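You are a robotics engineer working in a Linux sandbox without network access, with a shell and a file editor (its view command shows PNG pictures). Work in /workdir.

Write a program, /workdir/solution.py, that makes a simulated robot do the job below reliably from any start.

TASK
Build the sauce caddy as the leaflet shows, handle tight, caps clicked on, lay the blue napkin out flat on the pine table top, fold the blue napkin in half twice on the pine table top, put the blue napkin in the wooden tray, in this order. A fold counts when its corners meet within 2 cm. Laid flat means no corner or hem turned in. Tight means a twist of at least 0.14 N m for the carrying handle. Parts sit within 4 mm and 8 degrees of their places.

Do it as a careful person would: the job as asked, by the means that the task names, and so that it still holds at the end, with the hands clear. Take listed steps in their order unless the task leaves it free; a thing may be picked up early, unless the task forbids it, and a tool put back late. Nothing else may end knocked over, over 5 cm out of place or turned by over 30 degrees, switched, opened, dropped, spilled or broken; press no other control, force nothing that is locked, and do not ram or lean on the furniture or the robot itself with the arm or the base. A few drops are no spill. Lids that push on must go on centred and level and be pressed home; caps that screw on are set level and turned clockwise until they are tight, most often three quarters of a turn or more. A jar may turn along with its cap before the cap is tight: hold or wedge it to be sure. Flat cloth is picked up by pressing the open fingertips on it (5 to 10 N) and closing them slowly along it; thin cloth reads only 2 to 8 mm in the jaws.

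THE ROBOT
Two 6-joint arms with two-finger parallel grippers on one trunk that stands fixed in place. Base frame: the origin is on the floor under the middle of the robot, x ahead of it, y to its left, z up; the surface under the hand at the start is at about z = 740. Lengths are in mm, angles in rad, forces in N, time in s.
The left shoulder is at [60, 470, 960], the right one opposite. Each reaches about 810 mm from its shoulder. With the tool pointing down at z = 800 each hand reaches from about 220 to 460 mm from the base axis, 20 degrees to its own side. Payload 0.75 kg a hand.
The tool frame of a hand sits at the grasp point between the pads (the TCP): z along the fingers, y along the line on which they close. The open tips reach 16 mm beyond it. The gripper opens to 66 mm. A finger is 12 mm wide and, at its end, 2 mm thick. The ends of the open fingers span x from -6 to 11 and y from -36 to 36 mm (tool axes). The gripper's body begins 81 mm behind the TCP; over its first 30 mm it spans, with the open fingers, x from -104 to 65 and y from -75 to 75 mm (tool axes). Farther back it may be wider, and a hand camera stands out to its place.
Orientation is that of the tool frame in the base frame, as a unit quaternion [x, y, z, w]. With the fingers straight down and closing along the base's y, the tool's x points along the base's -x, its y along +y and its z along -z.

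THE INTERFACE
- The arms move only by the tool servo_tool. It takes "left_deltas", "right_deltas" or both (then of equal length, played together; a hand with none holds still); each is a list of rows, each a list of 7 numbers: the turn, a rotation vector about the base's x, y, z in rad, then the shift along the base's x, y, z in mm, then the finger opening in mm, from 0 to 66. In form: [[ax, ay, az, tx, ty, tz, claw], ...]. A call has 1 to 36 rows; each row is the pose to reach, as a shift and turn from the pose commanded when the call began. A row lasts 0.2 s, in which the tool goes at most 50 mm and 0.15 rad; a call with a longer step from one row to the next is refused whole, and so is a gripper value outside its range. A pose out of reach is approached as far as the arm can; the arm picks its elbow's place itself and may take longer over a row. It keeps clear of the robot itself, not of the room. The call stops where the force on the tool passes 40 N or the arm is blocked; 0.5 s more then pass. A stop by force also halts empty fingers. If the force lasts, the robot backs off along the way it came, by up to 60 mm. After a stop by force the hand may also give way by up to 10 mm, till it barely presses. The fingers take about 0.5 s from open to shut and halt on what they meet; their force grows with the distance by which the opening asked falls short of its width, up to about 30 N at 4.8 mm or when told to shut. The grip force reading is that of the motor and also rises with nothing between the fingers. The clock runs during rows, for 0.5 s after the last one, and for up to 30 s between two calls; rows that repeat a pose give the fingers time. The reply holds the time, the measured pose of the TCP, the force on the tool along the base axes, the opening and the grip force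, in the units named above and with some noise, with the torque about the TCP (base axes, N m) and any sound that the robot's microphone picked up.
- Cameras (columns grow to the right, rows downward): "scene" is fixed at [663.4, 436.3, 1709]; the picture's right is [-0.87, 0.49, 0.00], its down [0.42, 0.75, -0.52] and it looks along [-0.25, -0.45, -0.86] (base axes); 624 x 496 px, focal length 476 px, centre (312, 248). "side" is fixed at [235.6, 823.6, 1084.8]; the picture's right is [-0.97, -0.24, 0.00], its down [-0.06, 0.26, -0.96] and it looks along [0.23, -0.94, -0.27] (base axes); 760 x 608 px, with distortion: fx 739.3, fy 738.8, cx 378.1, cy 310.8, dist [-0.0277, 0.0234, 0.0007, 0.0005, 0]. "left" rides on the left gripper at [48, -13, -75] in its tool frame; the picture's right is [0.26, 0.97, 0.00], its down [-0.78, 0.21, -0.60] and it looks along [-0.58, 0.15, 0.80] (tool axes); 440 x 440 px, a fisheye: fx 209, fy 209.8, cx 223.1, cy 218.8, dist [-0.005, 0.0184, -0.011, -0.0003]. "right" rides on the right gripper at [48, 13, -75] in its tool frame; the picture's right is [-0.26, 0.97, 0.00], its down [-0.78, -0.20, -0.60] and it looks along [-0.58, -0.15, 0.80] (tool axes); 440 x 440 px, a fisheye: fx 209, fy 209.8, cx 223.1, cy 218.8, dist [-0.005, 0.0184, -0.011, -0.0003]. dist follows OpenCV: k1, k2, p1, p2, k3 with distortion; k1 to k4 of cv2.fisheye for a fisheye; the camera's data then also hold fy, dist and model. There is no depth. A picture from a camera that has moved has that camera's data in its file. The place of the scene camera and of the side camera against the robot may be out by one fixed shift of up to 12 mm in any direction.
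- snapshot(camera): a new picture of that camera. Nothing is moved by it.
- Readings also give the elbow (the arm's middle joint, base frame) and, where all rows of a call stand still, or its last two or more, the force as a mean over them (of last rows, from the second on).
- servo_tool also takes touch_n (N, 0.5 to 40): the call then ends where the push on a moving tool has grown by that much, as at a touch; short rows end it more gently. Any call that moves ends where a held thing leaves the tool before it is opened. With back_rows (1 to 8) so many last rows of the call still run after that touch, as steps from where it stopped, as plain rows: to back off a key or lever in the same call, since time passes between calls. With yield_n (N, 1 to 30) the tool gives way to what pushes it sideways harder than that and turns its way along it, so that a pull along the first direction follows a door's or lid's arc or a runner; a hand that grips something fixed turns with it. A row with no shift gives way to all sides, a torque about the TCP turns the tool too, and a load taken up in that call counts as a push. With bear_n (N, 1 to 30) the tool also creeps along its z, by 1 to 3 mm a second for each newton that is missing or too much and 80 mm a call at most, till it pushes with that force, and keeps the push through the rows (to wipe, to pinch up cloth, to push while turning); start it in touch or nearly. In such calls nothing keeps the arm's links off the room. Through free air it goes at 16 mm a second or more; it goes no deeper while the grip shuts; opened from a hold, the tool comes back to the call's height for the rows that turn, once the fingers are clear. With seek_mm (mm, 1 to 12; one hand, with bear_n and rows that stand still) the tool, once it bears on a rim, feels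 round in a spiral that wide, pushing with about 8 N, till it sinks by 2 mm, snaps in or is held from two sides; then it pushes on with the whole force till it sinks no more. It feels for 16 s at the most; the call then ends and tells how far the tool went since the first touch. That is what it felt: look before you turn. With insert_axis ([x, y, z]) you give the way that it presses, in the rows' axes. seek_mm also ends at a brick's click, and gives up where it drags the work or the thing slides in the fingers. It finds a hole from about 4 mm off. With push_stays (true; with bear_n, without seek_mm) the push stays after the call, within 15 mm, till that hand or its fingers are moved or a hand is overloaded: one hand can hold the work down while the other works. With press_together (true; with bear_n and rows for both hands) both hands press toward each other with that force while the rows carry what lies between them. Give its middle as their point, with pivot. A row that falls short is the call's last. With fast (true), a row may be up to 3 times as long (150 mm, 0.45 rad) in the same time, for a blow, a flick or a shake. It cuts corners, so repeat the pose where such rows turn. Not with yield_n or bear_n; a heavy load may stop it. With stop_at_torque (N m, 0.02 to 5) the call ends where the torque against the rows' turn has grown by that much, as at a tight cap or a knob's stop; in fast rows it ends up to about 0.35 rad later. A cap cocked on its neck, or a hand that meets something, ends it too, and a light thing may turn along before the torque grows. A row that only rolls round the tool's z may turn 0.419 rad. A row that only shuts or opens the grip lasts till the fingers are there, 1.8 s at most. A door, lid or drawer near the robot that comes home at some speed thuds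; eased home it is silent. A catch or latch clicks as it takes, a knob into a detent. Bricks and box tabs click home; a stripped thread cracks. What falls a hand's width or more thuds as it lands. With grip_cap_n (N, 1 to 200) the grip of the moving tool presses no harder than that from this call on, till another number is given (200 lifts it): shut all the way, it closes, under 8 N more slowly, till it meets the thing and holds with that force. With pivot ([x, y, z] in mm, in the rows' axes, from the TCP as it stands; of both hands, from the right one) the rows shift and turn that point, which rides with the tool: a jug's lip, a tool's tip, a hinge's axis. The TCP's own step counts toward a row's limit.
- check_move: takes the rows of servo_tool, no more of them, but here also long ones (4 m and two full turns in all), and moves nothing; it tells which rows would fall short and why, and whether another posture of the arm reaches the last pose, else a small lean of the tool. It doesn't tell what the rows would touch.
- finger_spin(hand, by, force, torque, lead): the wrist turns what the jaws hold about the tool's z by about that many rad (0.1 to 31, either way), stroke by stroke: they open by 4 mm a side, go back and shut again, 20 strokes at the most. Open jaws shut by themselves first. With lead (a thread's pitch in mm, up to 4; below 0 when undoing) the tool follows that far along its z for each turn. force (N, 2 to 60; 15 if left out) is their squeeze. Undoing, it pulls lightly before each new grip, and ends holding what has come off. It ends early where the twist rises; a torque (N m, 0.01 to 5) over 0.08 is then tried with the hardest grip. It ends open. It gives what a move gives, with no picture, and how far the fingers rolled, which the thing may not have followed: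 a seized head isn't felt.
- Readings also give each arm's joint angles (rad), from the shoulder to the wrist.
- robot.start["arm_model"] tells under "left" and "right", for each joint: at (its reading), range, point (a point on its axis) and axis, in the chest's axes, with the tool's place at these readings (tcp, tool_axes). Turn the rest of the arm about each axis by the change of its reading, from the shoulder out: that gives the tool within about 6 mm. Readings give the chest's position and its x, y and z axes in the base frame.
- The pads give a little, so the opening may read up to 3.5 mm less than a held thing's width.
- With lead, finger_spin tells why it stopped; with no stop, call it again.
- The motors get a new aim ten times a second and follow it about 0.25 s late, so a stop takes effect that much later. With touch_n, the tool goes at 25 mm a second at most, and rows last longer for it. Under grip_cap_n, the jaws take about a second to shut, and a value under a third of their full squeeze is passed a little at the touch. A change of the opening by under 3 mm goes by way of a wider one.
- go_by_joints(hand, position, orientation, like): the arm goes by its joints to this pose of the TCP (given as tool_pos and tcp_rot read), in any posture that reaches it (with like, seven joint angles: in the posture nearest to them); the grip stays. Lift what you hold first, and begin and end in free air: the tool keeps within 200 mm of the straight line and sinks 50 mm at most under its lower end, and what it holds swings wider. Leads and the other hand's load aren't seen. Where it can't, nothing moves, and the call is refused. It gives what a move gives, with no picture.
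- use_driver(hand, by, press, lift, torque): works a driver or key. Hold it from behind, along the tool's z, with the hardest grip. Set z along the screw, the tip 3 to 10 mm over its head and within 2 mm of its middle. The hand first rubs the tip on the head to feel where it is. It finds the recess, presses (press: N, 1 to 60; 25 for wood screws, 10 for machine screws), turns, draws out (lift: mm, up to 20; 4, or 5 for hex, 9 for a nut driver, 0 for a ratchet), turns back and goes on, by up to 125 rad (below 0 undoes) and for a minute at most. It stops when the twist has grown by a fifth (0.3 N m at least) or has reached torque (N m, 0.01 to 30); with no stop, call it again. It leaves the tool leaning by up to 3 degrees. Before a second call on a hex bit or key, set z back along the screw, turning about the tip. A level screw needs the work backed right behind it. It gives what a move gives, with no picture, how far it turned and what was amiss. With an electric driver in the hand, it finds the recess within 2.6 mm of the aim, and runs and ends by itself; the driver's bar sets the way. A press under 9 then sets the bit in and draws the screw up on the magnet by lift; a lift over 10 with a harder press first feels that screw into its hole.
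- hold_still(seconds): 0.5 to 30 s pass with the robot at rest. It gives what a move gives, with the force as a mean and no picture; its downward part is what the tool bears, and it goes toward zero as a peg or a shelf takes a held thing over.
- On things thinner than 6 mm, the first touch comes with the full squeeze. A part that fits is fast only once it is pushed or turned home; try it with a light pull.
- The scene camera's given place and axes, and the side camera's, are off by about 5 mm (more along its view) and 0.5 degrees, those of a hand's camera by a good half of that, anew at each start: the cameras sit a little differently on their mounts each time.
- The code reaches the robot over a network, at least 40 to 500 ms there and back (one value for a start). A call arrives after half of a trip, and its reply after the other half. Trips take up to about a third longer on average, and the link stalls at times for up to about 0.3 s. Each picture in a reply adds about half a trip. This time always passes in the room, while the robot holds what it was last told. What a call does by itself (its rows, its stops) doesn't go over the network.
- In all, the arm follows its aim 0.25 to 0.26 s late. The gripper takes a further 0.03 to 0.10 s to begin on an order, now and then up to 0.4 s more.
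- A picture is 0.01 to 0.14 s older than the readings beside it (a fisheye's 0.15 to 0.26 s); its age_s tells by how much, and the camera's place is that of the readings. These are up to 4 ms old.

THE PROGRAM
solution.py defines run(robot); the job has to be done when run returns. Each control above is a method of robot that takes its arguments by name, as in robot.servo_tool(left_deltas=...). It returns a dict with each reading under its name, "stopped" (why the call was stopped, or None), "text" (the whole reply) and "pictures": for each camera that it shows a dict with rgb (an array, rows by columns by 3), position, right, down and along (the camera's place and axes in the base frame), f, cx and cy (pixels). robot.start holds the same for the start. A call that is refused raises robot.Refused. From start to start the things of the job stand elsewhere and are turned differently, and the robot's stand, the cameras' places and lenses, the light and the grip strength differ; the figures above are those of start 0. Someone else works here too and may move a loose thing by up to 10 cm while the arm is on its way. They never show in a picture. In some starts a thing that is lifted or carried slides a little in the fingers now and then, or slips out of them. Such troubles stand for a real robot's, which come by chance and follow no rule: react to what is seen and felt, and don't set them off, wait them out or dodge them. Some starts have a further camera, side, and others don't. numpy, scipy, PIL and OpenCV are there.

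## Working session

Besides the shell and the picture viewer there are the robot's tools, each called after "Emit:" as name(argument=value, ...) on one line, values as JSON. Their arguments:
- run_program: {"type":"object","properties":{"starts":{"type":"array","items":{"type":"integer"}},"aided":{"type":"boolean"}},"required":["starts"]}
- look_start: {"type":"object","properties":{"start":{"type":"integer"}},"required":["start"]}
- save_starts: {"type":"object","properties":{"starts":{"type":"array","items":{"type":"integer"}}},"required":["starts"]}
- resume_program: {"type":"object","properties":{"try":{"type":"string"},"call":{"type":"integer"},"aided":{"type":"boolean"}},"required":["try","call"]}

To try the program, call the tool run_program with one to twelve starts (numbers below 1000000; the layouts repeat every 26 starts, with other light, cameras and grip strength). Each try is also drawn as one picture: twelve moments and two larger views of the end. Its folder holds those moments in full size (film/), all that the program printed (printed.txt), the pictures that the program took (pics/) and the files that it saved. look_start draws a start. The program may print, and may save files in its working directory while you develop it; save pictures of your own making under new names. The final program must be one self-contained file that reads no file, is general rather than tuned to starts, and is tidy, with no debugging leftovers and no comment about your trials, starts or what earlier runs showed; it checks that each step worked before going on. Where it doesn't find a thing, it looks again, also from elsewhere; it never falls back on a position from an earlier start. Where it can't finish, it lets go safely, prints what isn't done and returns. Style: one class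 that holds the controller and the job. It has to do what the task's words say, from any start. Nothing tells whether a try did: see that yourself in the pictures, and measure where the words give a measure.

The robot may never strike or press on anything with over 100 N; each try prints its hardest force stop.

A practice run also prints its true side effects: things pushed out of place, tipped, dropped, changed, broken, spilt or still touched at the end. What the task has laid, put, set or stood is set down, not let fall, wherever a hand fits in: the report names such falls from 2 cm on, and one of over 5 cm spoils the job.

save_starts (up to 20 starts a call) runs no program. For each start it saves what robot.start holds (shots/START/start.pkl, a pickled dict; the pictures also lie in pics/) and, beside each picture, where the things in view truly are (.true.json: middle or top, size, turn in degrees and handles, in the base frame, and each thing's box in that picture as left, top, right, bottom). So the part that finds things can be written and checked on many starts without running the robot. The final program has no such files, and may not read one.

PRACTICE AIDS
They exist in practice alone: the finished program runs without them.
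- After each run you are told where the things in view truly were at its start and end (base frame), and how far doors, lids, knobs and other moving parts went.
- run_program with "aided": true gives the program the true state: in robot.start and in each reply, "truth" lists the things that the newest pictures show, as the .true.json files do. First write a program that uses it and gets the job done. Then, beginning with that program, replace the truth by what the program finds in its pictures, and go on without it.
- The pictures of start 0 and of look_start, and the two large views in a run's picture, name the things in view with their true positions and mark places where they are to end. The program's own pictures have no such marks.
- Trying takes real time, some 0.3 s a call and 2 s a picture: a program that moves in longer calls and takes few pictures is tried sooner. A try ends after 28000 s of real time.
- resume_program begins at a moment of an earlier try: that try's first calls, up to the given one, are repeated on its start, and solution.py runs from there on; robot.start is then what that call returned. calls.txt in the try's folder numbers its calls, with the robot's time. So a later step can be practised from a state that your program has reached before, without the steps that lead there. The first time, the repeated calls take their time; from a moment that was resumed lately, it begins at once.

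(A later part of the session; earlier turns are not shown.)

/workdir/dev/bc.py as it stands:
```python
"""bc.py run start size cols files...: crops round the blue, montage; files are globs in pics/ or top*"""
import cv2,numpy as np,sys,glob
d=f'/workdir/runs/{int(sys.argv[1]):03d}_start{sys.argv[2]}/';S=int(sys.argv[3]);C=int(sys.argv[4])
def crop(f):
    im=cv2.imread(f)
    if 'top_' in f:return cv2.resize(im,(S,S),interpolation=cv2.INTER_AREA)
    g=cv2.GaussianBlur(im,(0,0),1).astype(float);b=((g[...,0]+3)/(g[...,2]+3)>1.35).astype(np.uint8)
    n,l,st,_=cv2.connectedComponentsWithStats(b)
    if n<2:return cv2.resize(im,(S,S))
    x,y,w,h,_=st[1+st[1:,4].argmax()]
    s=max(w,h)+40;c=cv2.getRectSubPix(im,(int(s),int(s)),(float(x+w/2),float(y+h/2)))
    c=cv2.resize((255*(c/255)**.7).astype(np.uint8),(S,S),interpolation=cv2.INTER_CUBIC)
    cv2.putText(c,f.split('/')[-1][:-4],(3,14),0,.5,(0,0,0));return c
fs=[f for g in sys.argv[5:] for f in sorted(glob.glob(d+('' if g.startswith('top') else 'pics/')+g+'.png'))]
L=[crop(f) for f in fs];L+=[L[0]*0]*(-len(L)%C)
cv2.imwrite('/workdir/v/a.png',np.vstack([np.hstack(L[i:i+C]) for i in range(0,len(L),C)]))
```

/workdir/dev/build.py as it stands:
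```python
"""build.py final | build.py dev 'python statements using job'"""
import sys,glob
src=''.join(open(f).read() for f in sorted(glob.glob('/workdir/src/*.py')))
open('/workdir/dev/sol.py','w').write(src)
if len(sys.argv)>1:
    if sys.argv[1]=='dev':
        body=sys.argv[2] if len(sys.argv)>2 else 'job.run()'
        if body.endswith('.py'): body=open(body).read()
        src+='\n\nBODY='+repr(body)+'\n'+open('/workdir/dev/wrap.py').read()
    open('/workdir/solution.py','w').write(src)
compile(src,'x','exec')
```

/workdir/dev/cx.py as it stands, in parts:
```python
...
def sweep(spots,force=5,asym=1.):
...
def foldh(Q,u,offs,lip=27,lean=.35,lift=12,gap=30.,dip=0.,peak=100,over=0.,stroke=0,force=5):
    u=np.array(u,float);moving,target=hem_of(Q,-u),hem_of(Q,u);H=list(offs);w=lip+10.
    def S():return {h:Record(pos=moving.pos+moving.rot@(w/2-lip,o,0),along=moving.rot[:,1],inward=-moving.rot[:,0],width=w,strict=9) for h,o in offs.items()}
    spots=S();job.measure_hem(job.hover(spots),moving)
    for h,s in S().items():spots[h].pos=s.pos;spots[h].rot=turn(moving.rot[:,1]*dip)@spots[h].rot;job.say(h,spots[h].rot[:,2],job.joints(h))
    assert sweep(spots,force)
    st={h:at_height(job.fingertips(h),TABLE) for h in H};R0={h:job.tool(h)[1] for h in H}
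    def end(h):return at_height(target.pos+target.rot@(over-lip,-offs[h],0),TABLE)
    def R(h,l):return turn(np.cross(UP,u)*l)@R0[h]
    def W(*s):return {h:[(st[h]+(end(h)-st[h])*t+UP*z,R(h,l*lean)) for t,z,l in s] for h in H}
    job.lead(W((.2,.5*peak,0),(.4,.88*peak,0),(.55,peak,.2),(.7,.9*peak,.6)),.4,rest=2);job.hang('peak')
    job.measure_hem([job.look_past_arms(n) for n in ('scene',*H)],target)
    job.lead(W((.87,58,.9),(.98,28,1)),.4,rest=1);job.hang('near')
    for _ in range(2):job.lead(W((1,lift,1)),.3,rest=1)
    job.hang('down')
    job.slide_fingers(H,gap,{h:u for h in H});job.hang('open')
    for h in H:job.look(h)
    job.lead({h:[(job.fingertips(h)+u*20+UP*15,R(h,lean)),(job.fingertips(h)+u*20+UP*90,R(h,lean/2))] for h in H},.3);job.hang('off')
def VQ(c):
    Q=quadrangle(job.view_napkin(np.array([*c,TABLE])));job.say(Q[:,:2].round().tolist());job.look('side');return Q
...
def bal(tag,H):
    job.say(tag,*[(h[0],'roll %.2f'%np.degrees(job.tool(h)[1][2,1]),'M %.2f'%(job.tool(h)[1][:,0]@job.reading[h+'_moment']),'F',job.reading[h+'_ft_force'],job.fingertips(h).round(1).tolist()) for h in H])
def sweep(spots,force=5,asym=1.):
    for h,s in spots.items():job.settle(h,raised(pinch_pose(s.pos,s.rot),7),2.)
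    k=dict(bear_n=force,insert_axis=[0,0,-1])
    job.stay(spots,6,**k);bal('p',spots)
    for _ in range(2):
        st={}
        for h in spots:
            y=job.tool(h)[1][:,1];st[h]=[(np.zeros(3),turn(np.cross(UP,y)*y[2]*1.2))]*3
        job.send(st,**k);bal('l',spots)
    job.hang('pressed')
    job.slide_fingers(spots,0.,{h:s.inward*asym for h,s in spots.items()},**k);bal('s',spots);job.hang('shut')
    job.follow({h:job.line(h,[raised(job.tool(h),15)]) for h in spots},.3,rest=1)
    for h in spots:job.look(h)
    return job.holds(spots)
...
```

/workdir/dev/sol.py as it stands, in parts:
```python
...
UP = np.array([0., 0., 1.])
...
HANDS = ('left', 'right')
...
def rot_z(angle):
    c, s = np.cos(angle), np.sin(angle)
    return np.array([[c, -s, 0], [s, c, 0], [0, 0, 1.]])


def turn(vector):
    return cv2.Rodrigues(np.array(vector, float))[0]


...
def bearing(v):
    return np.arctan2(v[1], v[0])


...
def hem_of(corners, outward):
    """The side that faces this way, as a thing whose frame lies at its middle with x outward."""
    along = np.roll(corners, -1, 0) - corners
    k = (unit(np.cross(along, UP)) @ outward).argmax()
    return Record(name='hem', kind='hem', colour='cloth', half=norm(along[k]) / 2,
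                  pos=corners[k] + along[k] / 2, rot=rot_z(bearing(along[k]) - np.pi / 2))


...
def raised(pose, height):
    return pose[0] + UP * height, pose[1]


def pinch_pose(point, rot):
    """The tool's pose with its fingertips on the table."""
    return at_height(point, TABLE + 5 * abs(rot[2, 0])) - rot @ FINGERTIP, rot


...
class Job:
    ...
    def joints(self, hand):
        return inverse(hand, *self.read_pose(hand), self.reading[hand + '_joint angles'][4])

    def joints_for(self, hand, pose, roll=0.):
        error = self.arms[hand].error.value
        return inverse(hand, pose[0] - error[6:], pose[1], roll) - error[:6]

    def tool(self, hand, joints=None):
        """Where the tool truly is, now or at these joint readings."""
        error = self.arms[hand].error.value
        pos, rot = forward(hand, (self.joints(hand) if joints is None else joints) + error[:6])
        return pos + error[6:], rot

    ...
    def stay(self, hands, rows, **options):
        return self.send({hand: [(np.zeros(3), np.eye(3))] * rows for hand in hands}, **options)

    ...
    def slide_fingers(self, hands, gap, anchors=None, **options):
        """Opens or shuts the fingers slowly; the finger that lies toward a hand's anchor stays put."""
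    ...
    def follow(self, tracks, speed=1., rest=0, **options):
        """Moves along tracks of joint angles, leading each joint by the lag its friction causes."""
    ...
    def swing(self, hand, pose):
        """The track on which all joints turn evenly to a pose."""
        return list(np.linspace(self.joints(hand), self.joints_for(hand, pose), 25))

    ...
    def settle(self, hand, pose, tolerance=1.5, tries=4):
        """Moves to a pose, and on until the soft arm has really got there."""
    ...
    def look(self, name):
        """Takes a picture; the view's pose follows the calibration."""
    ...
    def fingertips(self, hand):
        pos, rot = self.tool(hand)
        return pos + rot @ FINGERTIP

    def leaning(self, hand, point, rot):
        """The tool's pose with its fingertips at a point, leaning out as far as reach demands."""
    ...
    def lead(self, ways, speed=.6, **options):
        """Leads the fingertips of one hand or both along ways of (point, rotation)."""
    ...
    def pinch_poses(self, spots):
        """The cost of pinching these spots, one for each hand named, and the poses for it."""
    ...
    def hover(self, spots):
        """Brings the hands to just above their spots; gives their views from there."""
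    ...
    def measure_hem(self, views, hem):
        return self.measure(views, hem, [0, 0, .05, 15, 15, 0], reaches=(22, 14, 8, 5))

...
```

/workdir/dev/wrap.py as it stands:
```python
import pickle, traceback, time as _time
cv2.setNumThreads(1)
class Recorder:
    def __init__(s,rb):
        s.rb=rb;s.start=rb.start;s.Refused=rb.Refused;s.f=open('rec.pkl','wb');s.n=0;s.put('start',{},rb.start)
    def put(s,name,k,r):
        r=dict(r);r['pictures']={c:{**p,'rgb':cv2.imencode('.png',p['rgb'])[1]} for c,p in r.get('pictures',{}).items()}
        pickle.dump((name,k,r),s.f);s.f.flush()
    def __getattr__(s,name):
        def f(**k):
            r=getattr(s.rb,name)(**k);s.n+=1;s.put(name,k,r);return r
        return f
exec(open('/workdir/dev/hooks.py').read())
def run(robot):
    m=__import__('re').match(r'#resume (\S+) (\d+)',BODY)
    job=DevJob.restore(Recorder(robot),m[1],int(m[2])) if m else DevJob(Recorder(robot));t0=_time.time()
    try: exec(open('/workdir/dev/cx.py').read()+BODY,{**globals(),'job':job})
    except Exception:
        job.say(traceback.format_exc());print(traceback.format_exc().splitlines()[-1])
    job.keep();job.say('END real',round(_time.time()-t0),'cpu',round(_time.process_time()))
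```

Emit:
resume_program(try="030_start23", call=536, aided=true)

```text
start 23: the program ran to its end; ended at 1268 s after 60 calls; force stops 0; side effects: none; picture: runs/039_start23/film.png
truly, at the start (base frame, mm): sauce caddy middle [380.0, 206.0, 760.0], turned 80.0 degrees; red squeeze bottle middle [603.0, 260.0, 787.0], turned 83.0 degrees; yellow squeeze bottle middle [603.0, 471.0, 787.0], turned 20.0 degrees; green squeeze bottle middle [639.0, 47.0, 787.0], turned 168.0 degrees; salt shaker middle [583.0, -181.0, 778.0], turned 166.0 degrees; carrying handle middle [558.0, -63.0, 811.0], turned -144.0 degrees; red nozzle cap middle [514.0, 250.0, 756.0], turned -19.0 degrees; yellow nozzle cap middle [522.0, 185.0, 756.0], turned -25.0 degrees; green nozzle cap middle [573.0, 374.0, 756.0], turned 77.0 degrees; blue napkin middle [449.0, 5.0, 765.0], its own corners [[428.0, 31.0, 743.0], [430.0, -77.0, 743.0], [414.0, -26.0, 785.0], [458.0, 117.0, 741.0]], 20% lying open; pine table top top [590.0, 0.0, 740.0], turned 90.0 degrees; tray top [450.0, -473.0, 745.0], turned 173.0 degrees
truly, at the end (base frame, mm): sauce caddy middle [398.0, 600.0, 760.0], turned 81.0 degrees; red squeeze bottle middle [357.0, 571.0, 795.0], turned 133.0 degrees; yellow squeeze bottle middle [367.0, 641.0, 795.0], turned -34.0 degrees; green squeeze bottle middle [427.0, 560.0, 795.0], turned -74.0 degrees; salt shaker middle [438.0, 631.0, 786.0], turned 70.0 degrees; carrying handle middle [398.0, 600.0, 839.0], turned -108.0 degrees; red nozzle cap middle [357.0, 571.0, 848.0], turned -24.0 degrees; yellow nozzle cap middle [367.0, 641.0, 848.0], turned -31.0 degrees; green nozzle cap middle [427.0, 560.0, 848.0], turned -148.0 degrees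; blue napkin middle [431.0, 3.0, 745.0], its own corners [[374.0, -156.0, 757.0], [557.0, -121.0, 747.0], [537.0, 152.0, 755.0], [289.0, 115.0, 744.0]], 70% lying open; pine table top top [590.0, 0.0, 740.0], turned 90.0 degrees; tray top [450.0, -473.0, 745.0], turned 173.0 degrees; wooden tray middle [450.0, -473.0, 751.0], turned 173.0 degrees; leaflet middle [800.0, 112.0, 873.0], turned -93.0 degrees
```

```bash
cd /workdir; W=260 dev/cl 39 23; python3 dev/bc.py 39 23 300 5 '6[1-9]*side' 
```

```text
540 t1170 NAP view [[284,-135,758],[561,-130,747],[553,154,749],[264,152,744]] 0.93 758.0
540 t1170 area 281 [(558,-130,81,1),(546,147,94,3),(267,147,85,1),(282,-132,108,5)]
540 t1170 [[552,-131],[542,153],[269,151],[275,-141]]
548 t1183 p ('l','roll 0.29','M 0.39','F',[-1.4,1,13.6],[410.2,133.9,741.3]) ('r','roll -0.54','M -0.28','F',[-3.9,-3.2,12.5],[419.2,-118.2,743.8])
549 t1184 l ('l','roll 0.29','M 0.10','F',[-0.4,-1.4,7],[409.9,134.1,741.3]) ('r','roll -0.38','M -0.03','F',[-2.3,-1.3,9.9],[419.2,-118,743.8])
550 t1186 l ('l','roll -0.18','M -0.21','F',[-2.2,3.1,8.2],[408.9,135.2,741.4]) ('r','roll -0.00','M 0.27','F',[-2.5,-2.9,9.8],[419.3,-118.1,743.9])
551 t1186 HANG pressed [[284,-135,758],[562,-129,747],[554,153,750],[264,152,745]] tips [409 135 741] [419 -118 744] span 253.5 g 56.1 56.1
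552 t1193 s ('l','roll -0.03','M 0.05','F',[-1.1,-0.1,9.6],[410.3,133.8,741.1]) ('r','roll -0.11','M 0.15','F',[0.6,1.2,7.7],[423,-117.9,743.9])
553 t1193 HANG shut [[311,-138,756],[544,-127,751],[527,161,745],[289,152,743]] tips [410 134 741] [423 -118 744] span 252.0 g 2.3 2.7
558 t1198 HANG up [[327,-146,755],[522,-128,748],[502,156,746],[296,142,743]] tips [408 135 791] [419 -119 796] span 254.6 g 2.3 2.4
558 t1198 LEN ('left',array([295.,290.,106.,122])) ('right',array([104.,114.,292.,293]))
561 t1204 HANG open [[359,-160,757],[563,-113,747],[546,133,750],[274,117,744]] tips [407 136 744] [416 -121 745] span 256.5 g 66.3 65.6
566 t1209 NAP view [[359,-159,758],[564,-112,747],[545,134,750],[274,117,744]] 0.74 765.0
566 t1209 area 248 [(368,-160,111,5),(560,-113,87,2),(528,132,82,2),(277,113,87,2)]
566 t1209 [[554,-113],[503,155],[277,122],[352,-165]]
576 t1224 p ('l','roll 0.71','M 0.01','F',[-0.2,-0.2,1.6],[400.2,121.3,742.6]) ('r','roll -0.27','M -0.36','F',[-2.8,-2.9,10.9],[454.8,-120.9,744.7])
577 t1226 l ('l','roll 0.03','M -0.07','F',[-3.1,3.2,13.3],[400.2,121,741]) ('r','roll -0.27','M -0.26','F',[-1.7,-2.9,8.7],[455,-120.7,744.7])
578 t1227 l ('l','roll 0.03','M -0.18','F',[-1.8,1.1,9.7],[400.3,120.9,741.1]) ('r','roll -0.40','M -0.20','F',[-3.5,-3.1,9.6],[455.5,-119.9,744.6])
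579 t1227 HANG pressed [[361,-160,756],[564,-112,747],[546,136,750],[272,115,744]] tips [400 121 741] [455 -120 745] span 247.1 g 44.0 44.2
580 t1233 < {'bear_n': 8} STOP ['row 11 (left hand): the held thing left the tool']
581 t1240 s ('l','roll 0.63','M 0.07','F',[-0.9,1.7,8],[404.8,118.1,741.2]) ('r','roll -1.09','M -0.14','F',[-1.8,-2,7.9],[459.2,-114.1,744.7])
582 t1240 HANG shut [[385,-157,755],[557,-116,747],[534,153,755],[285,116,743]] tips [405 118 741] [459 -114 745] span 238.5 g 1.5 8.1
587 t1245 HANG up [[396,-156,755],[541,-131,741],[528,154,749],[293,115,743]] tips [401 121 779] [458 -115 792] span 243.9 g 1.4 8.0
587 t1245 LEN ('left',array([278.,291.,134.,114])) ('right',array([83.,99.,282.,287]))
590 t1261 HANG open [[375,-157,754],[557,-120,747],[537,152,755],[289,114,744]] tips [399 124 744] [457 -116 745] span 247.3 g 65.4 65.6
595 t1266 NAP view [[374,-156,757],[557,-121,747],[537,152,755],[289,115,744]] 0.7 765.0
595 t1266 area 240 [(554,-121,85,3),(528,145,89,4),(293,110,90,2),(381,-156,110,5)]
595 t1266 [[549,-118],[515,162],[293,122],[374,-160]]
596 t1266 END real 191 cpu 3
```

View /workdir/v/a.png

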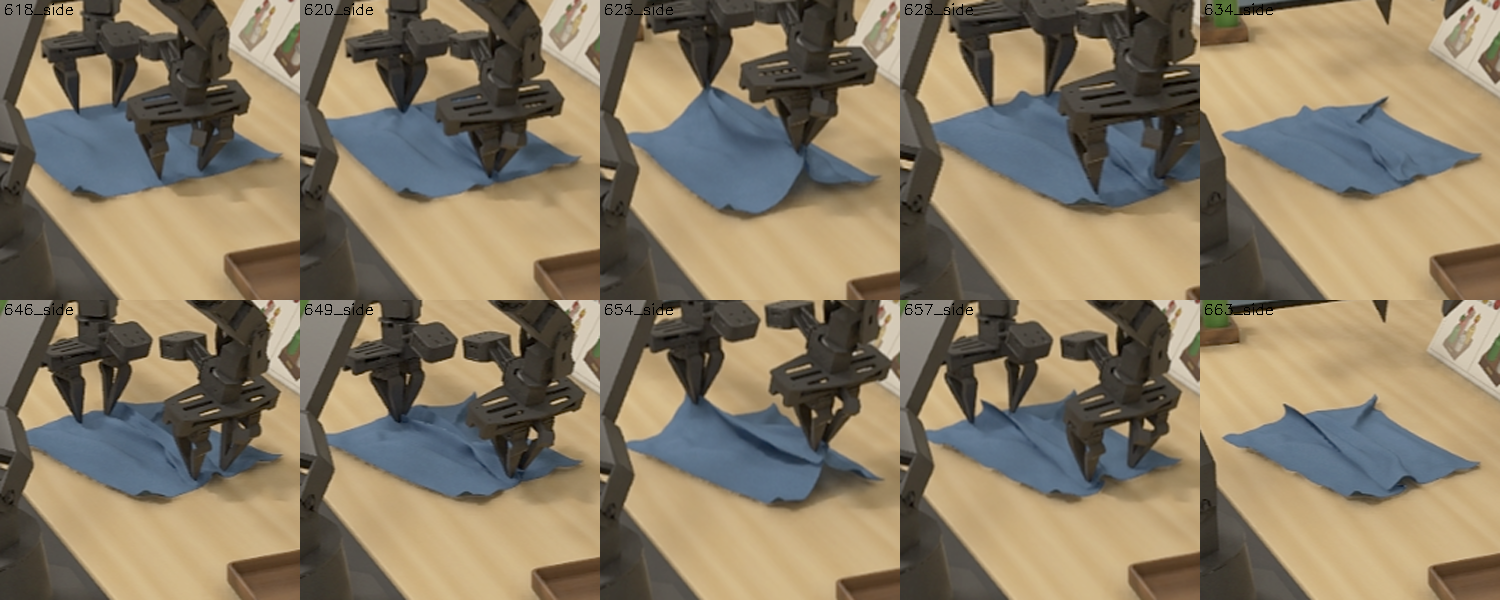

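```bash
cd /workdir/dev; cat >> cx.py <<'E'
def iron(P,OUT,lean=.08,force=4):
    spots={h:Record(pos=P[h]+OUT[h]*16,along=np.cross(UP,OUT[h]),width=50.,strict=9) for h in P}
    _,poses=job.pinch_poses(spots)
    R={h:turn(np.cross(OUT[h],UP)*lean)@poses[h][1] for h in P}
    for h in P:job.arms[h].gap=1.
    job.follow({h:job.swing(h,raised(pinch_pose(P[h],R[h]),55)) for h in P},rest=1)
    for h in P:job.settle(h,raised(pinch_pose(P[h],R[h]),9),2.5)
    k=dict(bear_n=force,insert_axis=[0,0,-1])
    job.stay(P,6,**k);job.hang('pin')
    job.slide_fingers(P,66.,{h:-OUT[h] for h in P},**k);bal('i',P);job.hang('ironed')
    job.lead({h:[(job.fingertips(h)+UP*55,R[h])] for h in P},.4,rest=1);job.hang('off')
A=lambda *a:np.array(a,float)
E
cat > t.py <<'E'
#resume 037_start23 576
O={h:A(-1,0,0) for h in HANDS}
iron(dict(left=A(345,125,740),right=A(348,-117,740)),O)
iron(dict(left=A(315,130,740),right=A(320,-120,740)),O)
Q=VQ((355.,0))
E
python3 build.py dev t.py
```

```text
(no output)
```

Emit:
resume_program(try="037_start23", call=576, aided=true)

```text
start 23: the program ran to its end; ended at 1256 s after 24 calls; force stops 0; side effects: none; picture: runs/040_start23/film.png
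truly, at the start (base frame, mm): sauce caddy middle [380.0, 206.0, 760.0], turned 80.0 degrees; red squeeze bottle middle [603.0, 260.0, 787.0], turned 83.0 degrees; yellow squeeze bottle middle [603.0, 471.0, 787.0], turned 20.0 degrees; green squeeze bottle middle [639.0, 47.0, 787.0], turned 168.0 degrees; salt shaker middle [583.0, -181.0, 778.0], turned 166.0 degrees; carrying handle middle [558.0, -63.0, 811.0], turned -144.0 degrees; red nozzle cap middle [514.0, 250.0, 756.0], turned -19.0 degrees; yellow nozzle cap middle [522.0, 185.0, 756.0], turned -25.0 degrees; green nozzle cap middle [573.0, 374.0, 756.0], turned 77.0 degrees; blue napkin middle [449.0, 5.0, 765.0], its own corners [[428.0, 31.0, 743.0], [430.0, -77.0, 743.0], [414.0, -26.0, 785.0], [458.0, 117.0, 741.0]], 20% lying open; pine table top top [590.0, 0.0, 740.0], turned 90.0 degrees; tray top [450.0, -473.0, 745.0], turned 173.0 degrees
truly, at the end (base frame, mm): sauce caddy middle [398.0, 600.0, 760.0], turned 81.0 degrees; red squeeze bottle middle [357.0, 571.0, 795.0], turned 133.0 degrees; yellow squeeze bottle middle [367.0, 641.0, 795.0], turned -34.0 degrees; green squeeze bottle middle [427.0, 560.0, 795.0], turned -74.0 degrees; salt shaker middle [438.0, 631.0, 786.0], turned 70.0 degrees; carrying handle middle [398.0, 600.0, 839.0], turned -108.0 degrees; red nozzle cap middle [357.0, 571.0, 848.0], turned -24.0 degrees; yellow nozzle cap middle [367.0, 641.0, 848.0], turned -31.0 degrees; green nozzle cap middle [427.0, 560.0, 848.0], turned -148.0 degrees; blue napkin middle [343.0, 8.0, 744.0], its own corners [[295.0, -140.0, 741.0], [270.0, -126.0, 749.0], [257.0, 138.0, 741.0], [279.0, 151.0, 743.0]], 50% lying open; pine table top top [590.0, 0.0, 740.0], turned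 90.0 degrees; tray top [450.0, -473.0, 745.0], turned 173.0 degrees; wooden tray middle [450.0, -473.0, 751.0], turned 173.0 degrees
```

```bash
cd /workdir; W=260 dev/cl 40 23; python3 dev/bc.py 40 23 375 4 '*side' 'top*' 
```

```text
581 t1227 HANG pin [[285,-138,749],[337,-117,763],[272,145,742],[264,152,741]] tips [346 123 742] [350 -115 744] span 237.7 g 0.3 0.1
582 t1232 i ('l','roll -3.72','M -0.27','F',[4.6,-2.3,5.1],[320.4,120.9,743.7]) ('r','roll 3.75','M 0.14','F',[3.3,1.8,7],[325.8,-114.6,746.4])
583 t1232 HANG ironed [[294,-140,741],[270,-126,750],[254,138,741],[276,152,743]] tips [320 121 744] [326 -115 746] span 235.5 g 65.9 66.1
585 t1234 HANG off [[291,-139,741],[268,-125,750],[251,137,741],[272,151,743]] tips [312 125 797] [318 -118 802] span 243.4 g 65.9 66.1
591 t1243 HANG pin [[291,-138,741],[268,-124,750],[251,137,741],[273,151,743]] tips [314 131 742] [321 -121 743] span 252.0 g 0.1 0.0
592 t1248 i ('l','roll -4.21','M -0.16','F',[2.5,-2.9,5.8],[288.1,131.8,745.1]) ('r','roll 3.96','M 0.18','F',[3,2.1,6],[292.3,-120.6,745.3])
593 t1248 HANG ironed [[296,-139,741],[271,-126,749],[259,139,741],[281,152,743]] tips [288 132 745] [292 -121 745] span 252.4 g 65.9 65.7
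595 t1251 HANG off [[295,-140,741],[270,-126,749],[257,138,741],[279,151,743]] tips [283 132 802] [287 -122 801] span 254.3 g 65.7 65.6
599 t1254 NAP view [[295,-140,741],[270,-126,749],[257,138,741],[279,151,743]] 0.5 767.0
599 t1254 area 201 [(406,-139,94,2),(410,156,84,3),(265,134,95,0),(269,-127,102,4)]
599 t1254 [[417,-139],[410,154],[276,147],[269,-137]]
600 t1254 END real 65 cpu 2
```

View /workdir/v/a.png

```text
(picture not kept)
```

```bash
cd /workdir/dev; python3 - <<'E'
s=open('cx.py').read()
s=s.replace("job.slide_fingers(H,gap,{h:u for h in H});job.hang('open')","job.slide_fingers(H,gap,{h:-u for h in H});job.hang('open')")
s=s.replace("job.lead({h:[(job.fingertips(h)+u*20+UP*15,R(h,lean)),(job.fingertips(h)+u*20+UP*90,R(h,lean/2))] for h in H},.3);job.hang('off')","job.lead({h:[(job.fingertips(h)+UP*70,R(h,lean/2))] for h in H},.3);job.hang('off')")
s=s.replace("turn(np.cross(UP,y)*y[2]*1.2))]*3","turn(np.cross(UP,y)*(y[2]-spots[h].rot[2,1])))]*3")
open('cx.py','w').write(s)
E
cat > t.py <<'E'
#resume 040_start23 600
Q=A([417,-139,742],[410,154,742],[276,147,742],[269,-137,742])
foldh(Q,(0,-1,0),dict(left=12),lip=36,lean=0,lift=12,dip=.03,over=-8)
O=dict(right=A(0,-1,0))
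job.lead({'left':[(A(340,150,900),job.tool('left')[1])]})
iron(dict(right=A(305,-62,740)),O)
Q=VQ((345.,-60))
E
python3 build.py dev t.py
```

```text
(no output)
```

Emit:
resume_program(try="040_start23", call=600, aided=true)

```text
start 23: the program ran to its end; ended at 1320 s after 40 calls; force stops 0; side effects: none; picture: runs/041_start23/film.png
truly, at the start (base frame, mm): sauce caddy middle [380.0, 206.0, 760.0], turned 80.0 degrees; red squeeze bottle middle [603.0, 260.0, 787.0], turned 83.0 degrees; yellow squeeze bottle middle [603.0, 471.0, 787.0], turned 20.0 degrees; green squeeze bottle middle [639.0, 47.0, 787.0], turned 168.0 degrees; salt shaker middle [583.0, -181.0, 778.0], turned 166.0 degrees; carrying handle middle [558.0, -63.0, 811.0], turned -144.0 degrees; red nozzle cap middle [514.0, 250.0, 756.0], turned -19.0 degrees; yellow nozzle cap middle [522.0, 185.0, 756.0], turned -25.0 degrees; green nozzle cap middle [573.0, 374.0, 756.0], turned 77.0 degrees; blue napkin middle [449.0, 5.0, 765.0], its own corners [[428.0, 31.0, 743.0], [430.0, -77.0, 743.0], [414.0, -26.0, 785.0], [458.0, 117.0, 741.0]], 20% lying open; pine table top top [590.0, 0.0, 740.0], turned 90.0 degrees; tray top [450.0, -473.0, 745.0], turned 173.0 degrees
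truly, at the end (base frame, mm): sauce caddy middle [398.0, 600.0, 760.0], turned 81.0 degrees; red squeeze bottle middle [357.0, 571.0, 795.0], turned 133.0 degrees; yellow squeeze bottle middle [367.0, 641.0, 795.0], turned -34.0 degrees; green squeeze bottle middle [427.0, 560.0, 795.0], turned -74.0 degrees; salt shaker middle [438.0, 631.0, 786.0], turned 70.0 degrees; carrying handle middle [398.0, 600.0, 839.0], turned -108.0 degrees; red nozzle cap middle [357.0, 571.0, 848.0], turned -24.0 degrees; yellow nozzle cap middle [367.0, 641.0, 848.0], turned -31.0 degrees; green nozzle cap middle [427.0, 560.0, 848.0], turned -148.0 degrees; blue napkin middle [345.0, -55.0, 745.0], its own corners [[302.0, -137.0, 741.0], [277.0, -127.0, 748.0], [271.0, -128.0, 754.0], [291.0, -119.0, 750.0]], 27% lying open; pine table top top [590.0, 0.0, 740.0], turned 90.0 degrees; tray top [450.0, -473.0, 745.0], turned 173.0 degrees; wooden tray middle [450.0, -473.0, 751.0], turned 173.0 degrees
```

```bash
cd /workdir; ls runs | tail -2; W=260 dev/cl 41 23; python3 dev/bc.py 41 23 300 5 '*side' 'top*' 
```

```text
040_start23
041_start23
603 t1262 measure hem [337.7 152.2 742] d [-5.3 1.7 0] share 0.36 
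603 t1262 left [0 -0.03 -1] [0.88 0.49 1.79 0.04 0.82 0.94]
605 t1266 p ('l','roll -1.77','M -0.46','F',[-1,0.7,15.9],[328,138.1,740.6])
606 t1268 l ('l','roll -1.65','M 0.19','F',[0.9,-3.4,3.3],[327.5,138.5,740.9])
607 t1269 l ('l','roll -1.77','M -0.30','F',[-0.1,1.1,12.8],[327.6,138.3,740.6])
608 t1269 HANG pressed [[295,-140,741],[270,-126,749],[258,139,741],[279,151,743]] tips [328 138 741] [356 -224 985] span 438.0 g 45.8 65.3
609 t1273 s ('l','roll -1.62','M 0.08','F',[-2.5,3.8,6.6],[330.2,121.1,741.3])
610 t1273 HANG shut [[295,-136,741],[270,-123,749],[268,146,753],[296,144,751]] tips [330 121 741] [355 -224 985] span 423.6 g 4.4 65.3
614 t1280 HANG peak [[295,-136,741],[270,-123,749],[270,-19,844],[297,-15,838]] tips [334 -35 827] [355 -225 986] span 248.2 g 4.4 65.3
616 t1280 measure hem [341.5 -136.3 742] d [-1.5 1.7 0] share 0.39 
618 t1283 HANG near [[295,-137,741],[270,-124,749],[267,-71,789],[295,-63,776]] tips [328 -86 766] [355 -225 986] span 261.2 g 4.4 65.3
621 t1287 HANG down [[303,-139,741],[279,-129,749],[277,-96,783],[299,-73,762]] tips [329 -91 748] [355 -224 986] span 273.9 g 4.5 65.3
623 t1290 HANG open [[300,-140,741],[276,-129,747],[272,-126,765],[290,-120,757]] tips [332 -105 762] [355 -224 986] span 254.4 g 30.1 65.3
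626 t1293 HANG off [[300,-140,741],[276,-129,747],[272,-126,765],[290,-120,756]] tips [331 -104 814] [355 -225 986] span 211.5 g 30.1 65.3
631 t1305 HANG pin [[300,-139,741],[276,-128,748],[273,-126,764],[290,-118,757]] tips [341 146 917] [305 -61 743] span 272.6 g 30.1 0.2
632 t1310 i ('r','roll -3.78','M -0.27','F',[1.8,3.6,6.1],[303.7,-89.6,744.8])
633 t1310 HANG ironed [[301,-134,741],[276,-123,748],[270,-125,754],[290,-116,750]] tips [341 146 917] [304 -90 745] span 294.4 g 30.1 65.6
635 t1313 HANG off [[302,-137,741],[277,-127,748],[271,-128,754],[291,-119,750]] tips [341 146 917] [304 -96 798] span 272.2 g 30.1 65.5
639 t1318 NAP view [[302,-137,741],[277,-127,748],[271,-128,754],[291,-119,750]] 0.27 771.0
639 t1318 area 145 [(422,-121,83,7),(411,14,98,3),(264,3,90,3),(276,-121,94,9)]
639 t1318 [[427,-125],[412,17],[266,5],[275,-136]]
640 t1318 END real 114 cpu 2
```

View /workdir/v/a.png

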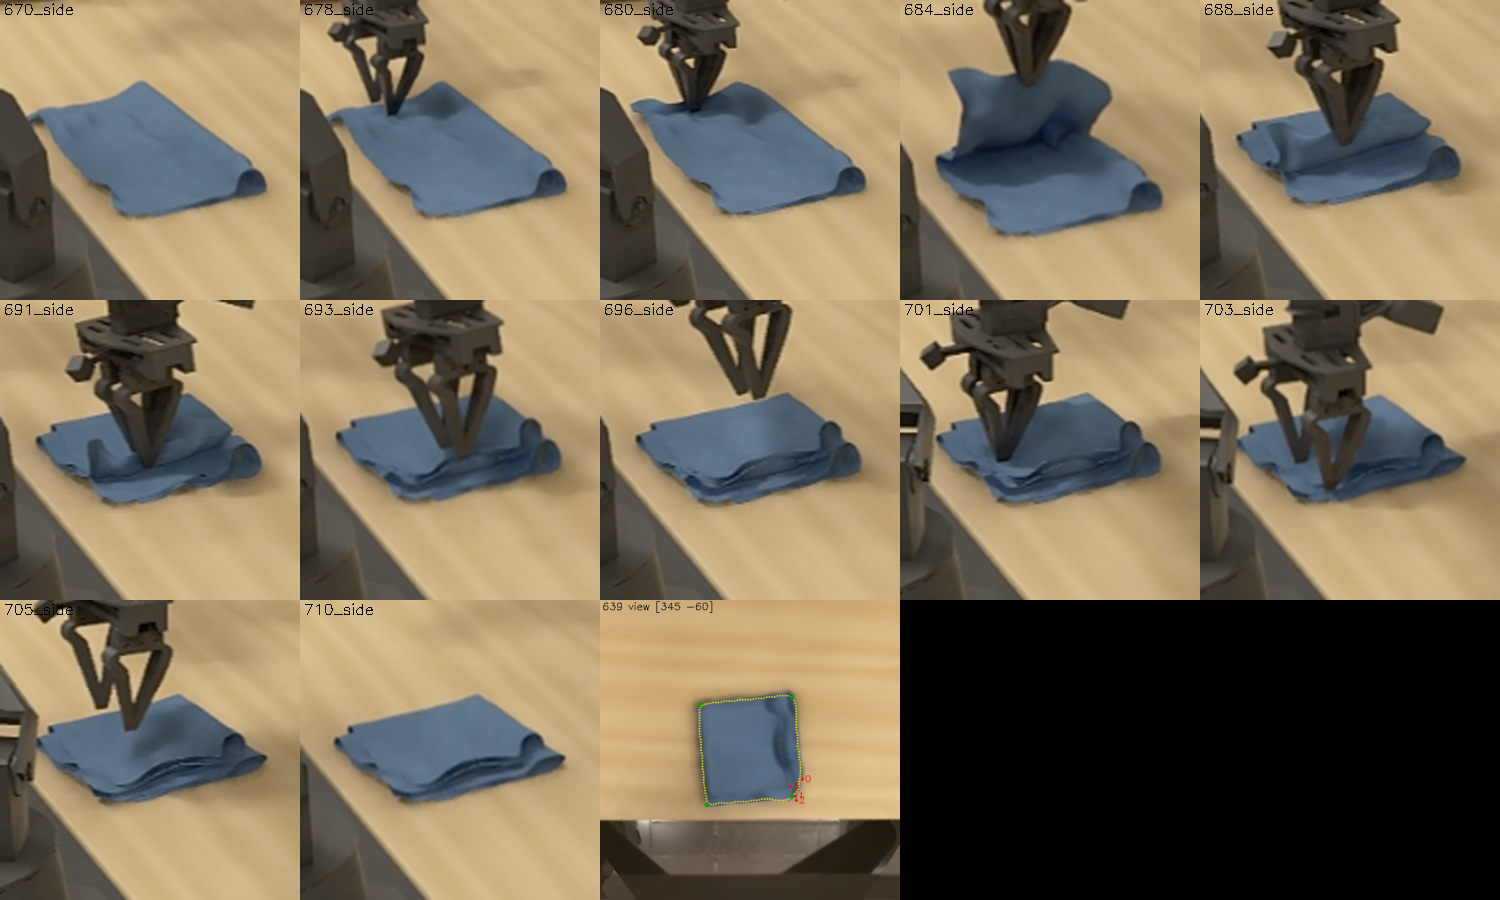

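```bash
cd /workdir/dev; cat >> cx.py <<'E'
def totray(Q,out,h='right',lip=30,off=0.):
    sp=hem_of(Q,out);w=lip+14.
    def S():return Record(pos=sp.pos+sp.rot@(w/2-lip,off,0),along=sp.rot[:,1],inward=-sp.rot[:,0],width=w,strict=9)
    spots={h:S()};job.measure_hem(job.hover(spots),sp);spots[h].pos=S().pos;spots[h].rot=turn(sp.rot[:,1]*.05)@spots[h].rot
    assert sweep(spots,5)
    T=job.things['tray'];R0=job.tool(h)[1];opts=[]
    for k in range(4):
        u=(T.rot@rot_z(k*np.pi/2))[:,0];R=rot_z(bearing(u)-bearing(sp.rot[:,0]))@R0
        q=job.joints_for(h,job.leaning(h,T.pos+u*45,R));opts.append((abs(q[5])+abs(q[5]-job.joints(h)[5]),k,u,R))
    _,_,u,R=min(opts);job.say(u,T.pos)
    def W(*s):return {h:[(T.pos+u*t+np.cross(UP,u)*off+UP*z,R) for t,z in s]}
    job.lead({h:[(job.fingertips(h)+UP*60,R0),(job.fingertips(h)+UP*165,R0)]},.4,rest=2);job.hang('up')
    job.lead(W((-105,170)),.5,rest=3);job.hang('over')
    job.lead(W((-90,135),(-55,100)),.3,rest=1);job.hang('touch')
    job.lead(W((0,65),(40,25),(45,14)),.3,rest=1);job.hang('down')
    job.slide_fingers([h],30.,{h:-u});job.hang('open')
    job.lead({h:[(job.fingertips(h)+UP*100,R)]},.4)
E
cat > t.py <<'E'
#resume 041_start23 640
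Q=A([427,-125,742],[412,17,742],[266,5,742],[275,-136,742])
totray(Q,A(0,1,0))
job.hang('end');job.look('right')
E
python3 build.py dev t.py
```

```text
(no output)
```

Emit:
resume_program(try="041_start23", call=640, aided=true)

```text
start 23: the program ran to its end; ended at 1366 s after 26 calls; force stops 0; side effects: none; picture: runs/042_start23/film.png
truly, at the start (base frame, mm): sauce caddy middle [380.0, 206.0, 760.0], turned 80.0 degrees; red squeeze bottle middle [603.0, 260.0, 787.0], turned 83.0 degrees; yellow squeeze bottle middle [603.0, 471.0, 787.0], turned 20.0 degrees; green squeeze bottle middle [639.0, 47.0, 787.0], turned 168.0 degrees; salt shaker middle [583.0, -181.0, 778.0], turned 166.0 degrees; carrying handle middle [558.0, -63.0, 811.0], turned -144.0 degrees; red nozzle cap middle [514.0, 250.0, 756.0], turned -19.0 degrees; yellow nozzle cap middle [522.0, 185.0, 756.0], turned -25.0 degrees; green nozzle cap middle [573.0, 374.0, 756.0], turned 77.0 degrees; blue napkin middle [449.0, 5.0, 765.0], its own corners [[428.0, 31.0, 743.0], [430.0, -77.0, 743.0], [414.0, -26.0, 785.0], [458.0, 117.0, 741.0]], 20% lying open; pine table top top [590.0, 0.0, 740.0], turned 90.0 degrees; tray top [450.0, -473.0, 745.0], turned 173.0 degrees
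truly, at the end (base frame, mm): sauce caddy middle [398.0, 600.0, 760.0], turned 81.0 degrees; red squeeze bottle middle [357.0, 571.0, 795.0], turned 133.0 degrees; yellow squeeze bottle middle [367.0, 641.0, 795.0], turned -34.0 degrees; green squeeze bottle middle [427.0, 560.0, 795.0], turned -74.0 degrees; salt shaker middle [438.0, 631.0, 786.0], turned 70.0 degrees; carrying handle middle [398.0, 600.0, 839.0], turned -108.0 degrees; red nozzle cap middle [357.0, 571.0, 848.0], turned -24.0 degrees; yellow nozzle cap middle [367.0, 641.0, 848.0], turned -31.0 degrees; green nozzle cap middle [427.0, 560.0, 848.0], turned -148.0 degrees; blue napkin middle [459.0, -500.0, 762.0], its own corners [[402.0, -521.0, 746.0], [466.0, -440.0, 746.0], [443.0, -473.0, 746.0], [394.0, -529.0, 754.0]], 19% lying open; pine table top top [590.0, 0.0, 740.0], turned 90.0 degrees; tray top [450.0, -473.0, 745.0], turned 173.0 degrees; wooden tray middle [450.0, -473.0, 751.0], turned 173.0 degrees
```

```bash
cd /workdir; W=260 dev/cl 42 23; python3 dev/bc.py 42 23 300 5 '*side' $(ls runs/042_start23/pics | grep right | tail -1 | sed s/.png//) 
```

```text
643 t1326 measure hem [334.6 15.6 742] d [-4.4 4.6 0] share 0.56 
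645 t1330 p ('r','roll -2.80','M 0.09','F',[-4,-8,10.8],[336.1,6.6,741.3])
646 t1331 l ('r','roll -2.69','M 0.15','F',[-3.4,-4.4,5.6],[336.2,7,741.3])
647 t1333 l ('r','roll -2.69','M 0.20','F',[-1,-2.6,6.9],[336.2,7.3,741.2])
648 t1333 HANG pressed [[302,-136,741],[278,-126,748],[272,-127,755],[291,-118,750]] tips [346 170 983] [336 7 741] span 291.3 g 66.1 43.8
649 t1336 s ('r','roll -2.35','M 0.14','F',[1.8,5.9,6.6],[333.5,-7.4,742.1])
650 t1336 HANG shut [[290,-130,741],[266,-119,748],[259,-120,753],[278,-110,750]] tips [346 170 983] [334 -7 742] span 299.4 g 66.1 8.0
652 t1338 [0.12 0.99 -0] [451.17 -476.07 740]
654 t1343 HANG up [[299,8,770],[316,-36,741],[324,-52,742],[290,-23,814]] tips [346 170 983] [339 -8 919] span 189.2 g 66.1 8.0
657 t1352 HANG over [[402,-564,766],[467,-442,746],[444,-474,746],[390,-582,807]] tips [346 171 983] [435 -579 916] span 757.7 g 66.1 8.0
659 t1355 HANG touch [[406,-547,747],[466,-443,746],[444,-474,746],[397,-581,766]] tips [346 171 983] [444 -531 842] span 722.6 g 66.1 8.0
661 t1360 HANG down [[403,-521,746],[465,-439,745],[443,-473,746],[394,-529,753]] tips [346 171 984] [456 -432 754] span 654.8 g 66.1 8.0
663 t1362 HANG open [[402,-521,746],[466,-440,745],[443,-473,746],[394,-529,754]] tips [346 170 984] [459 -421 753] span 645.3 g 66.1 30.3
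665 t1365 HANG end [[402,-521,746],[466,-440,746],[443,-473,746],[394,-529,754]] tips [346 170 984] [458 -420 854] span 615.1 g 66.1 30.3
666 t1365 END real 147 cpu 1
```

View /workdir/v/a.png

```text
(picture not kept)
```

```bash
cd /workdir/dev; sed -i 's/job.lead(W((0,65),(40,25),(45,14))/job.lead(W((-5,65),(28,25),(32,14))/' cx.py
cat > t.py <<'E'
#resume 041_start23 640
Q=A([427,-125,742],[412,17,742],[266,5,742],[275,-136,742])
totray(Q,A(0,-1,0),lip=46,off=-22)
job.hang('end');job.look('right')
E
python3 build.py dev t.py
```

```text
(no output)
```

Emit:
resume_program(try="041_start23", call=640, aided=true)

```text
start 23: the program ran to its end; ended at 1363 s after 25 calls; force stops 0; side effects: none; picture: runs/043_start23/film.png
truly, at the start (base frame, mm): sauce caddy middle [380.0, 206.0, 760.0], turned 80.0 degrees; red squeeze bottle middle [603.0, 260.0, 787.0], turned 83.0 degrees; yellow squeeze bottle middle [603.0, 471.0, 787.0], turned 20.0 degrees; green squeeze bottle middle [639.0, 47.0, 787.0], turned 168.0 degrees; salt shaker middle [583.0, -181.0, 778.0], turned 166.0 degrees; carrying handle middle [558.0, -63.0, 811.0], turned -144.0 degrees; red nozzle cap middle [514.0, 250.0, 756.0], turned -19.0 degrees; yellow nozzle cap middle [522.0, 185.0, 756.0], turned -25.0 degrees; green nozzle cap middle [573.0, 374.0, 756.0], turned 77.0 degrees; blue napkin middle [449.0, 5.0, 765.0], its own corners [[428.0, 31.0, 743.0], [430.0, -77.0, 743.0], [414.0, -26.0, 785.0], [458.0, 117.0, 741.0]], 20% lying open; pine table top top [590.0, 0.0, 740.0], turned 90.0 degrees; tray top [450.0, -473.0, 745.0], turned 173.0 degrees
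truly, at the end (base frame, mm): sauce caddy middle [398.0, 600.0, 760.0], turned 81.0 degrees; red squeeze bottle middle [357.0, 571.0, 795.0], turned 133.0 degrees; yellow squeeze bottle middle [367.0, 641.0, 795.0], turned -34.0 degrees; green squeeze bottle middle [427.0, 560.0, 795.0], turned -74.0 degrees; salt shaker middle [438.0, 631.0, 786.0], turned 70.0 degrees; carrying handle middle [398.0, 600.0, 839.0], turned -108.0 degrees; red nozzle cap middle [357.0, 571.0, 848.0], turned -24.0 degrees; yellow nozzle cap middle [367.0, 641.0, 848.0], turned -31.0 degrees; green nozzle cap middle [427.0, 560.0, 848.0], turned -148.0 degrees; blue napkin middle [445.0, -459.0, 752.0], its own corners [[401.0, -510.0, 745.0], [384.0, -536.0, 751.0], [374.0, -534.0, 764.0], [399.0, -527.0, 767.0]], 26% lying open; pine table top top [590.0, 0.0, 740.0], turned 90.0 degrees; tray top [450.0, -473.0, 745.0], turned 173.0 degrees; wooden tray middle [450.0, -473.0, 751.0], turned 173.0 degrees
```

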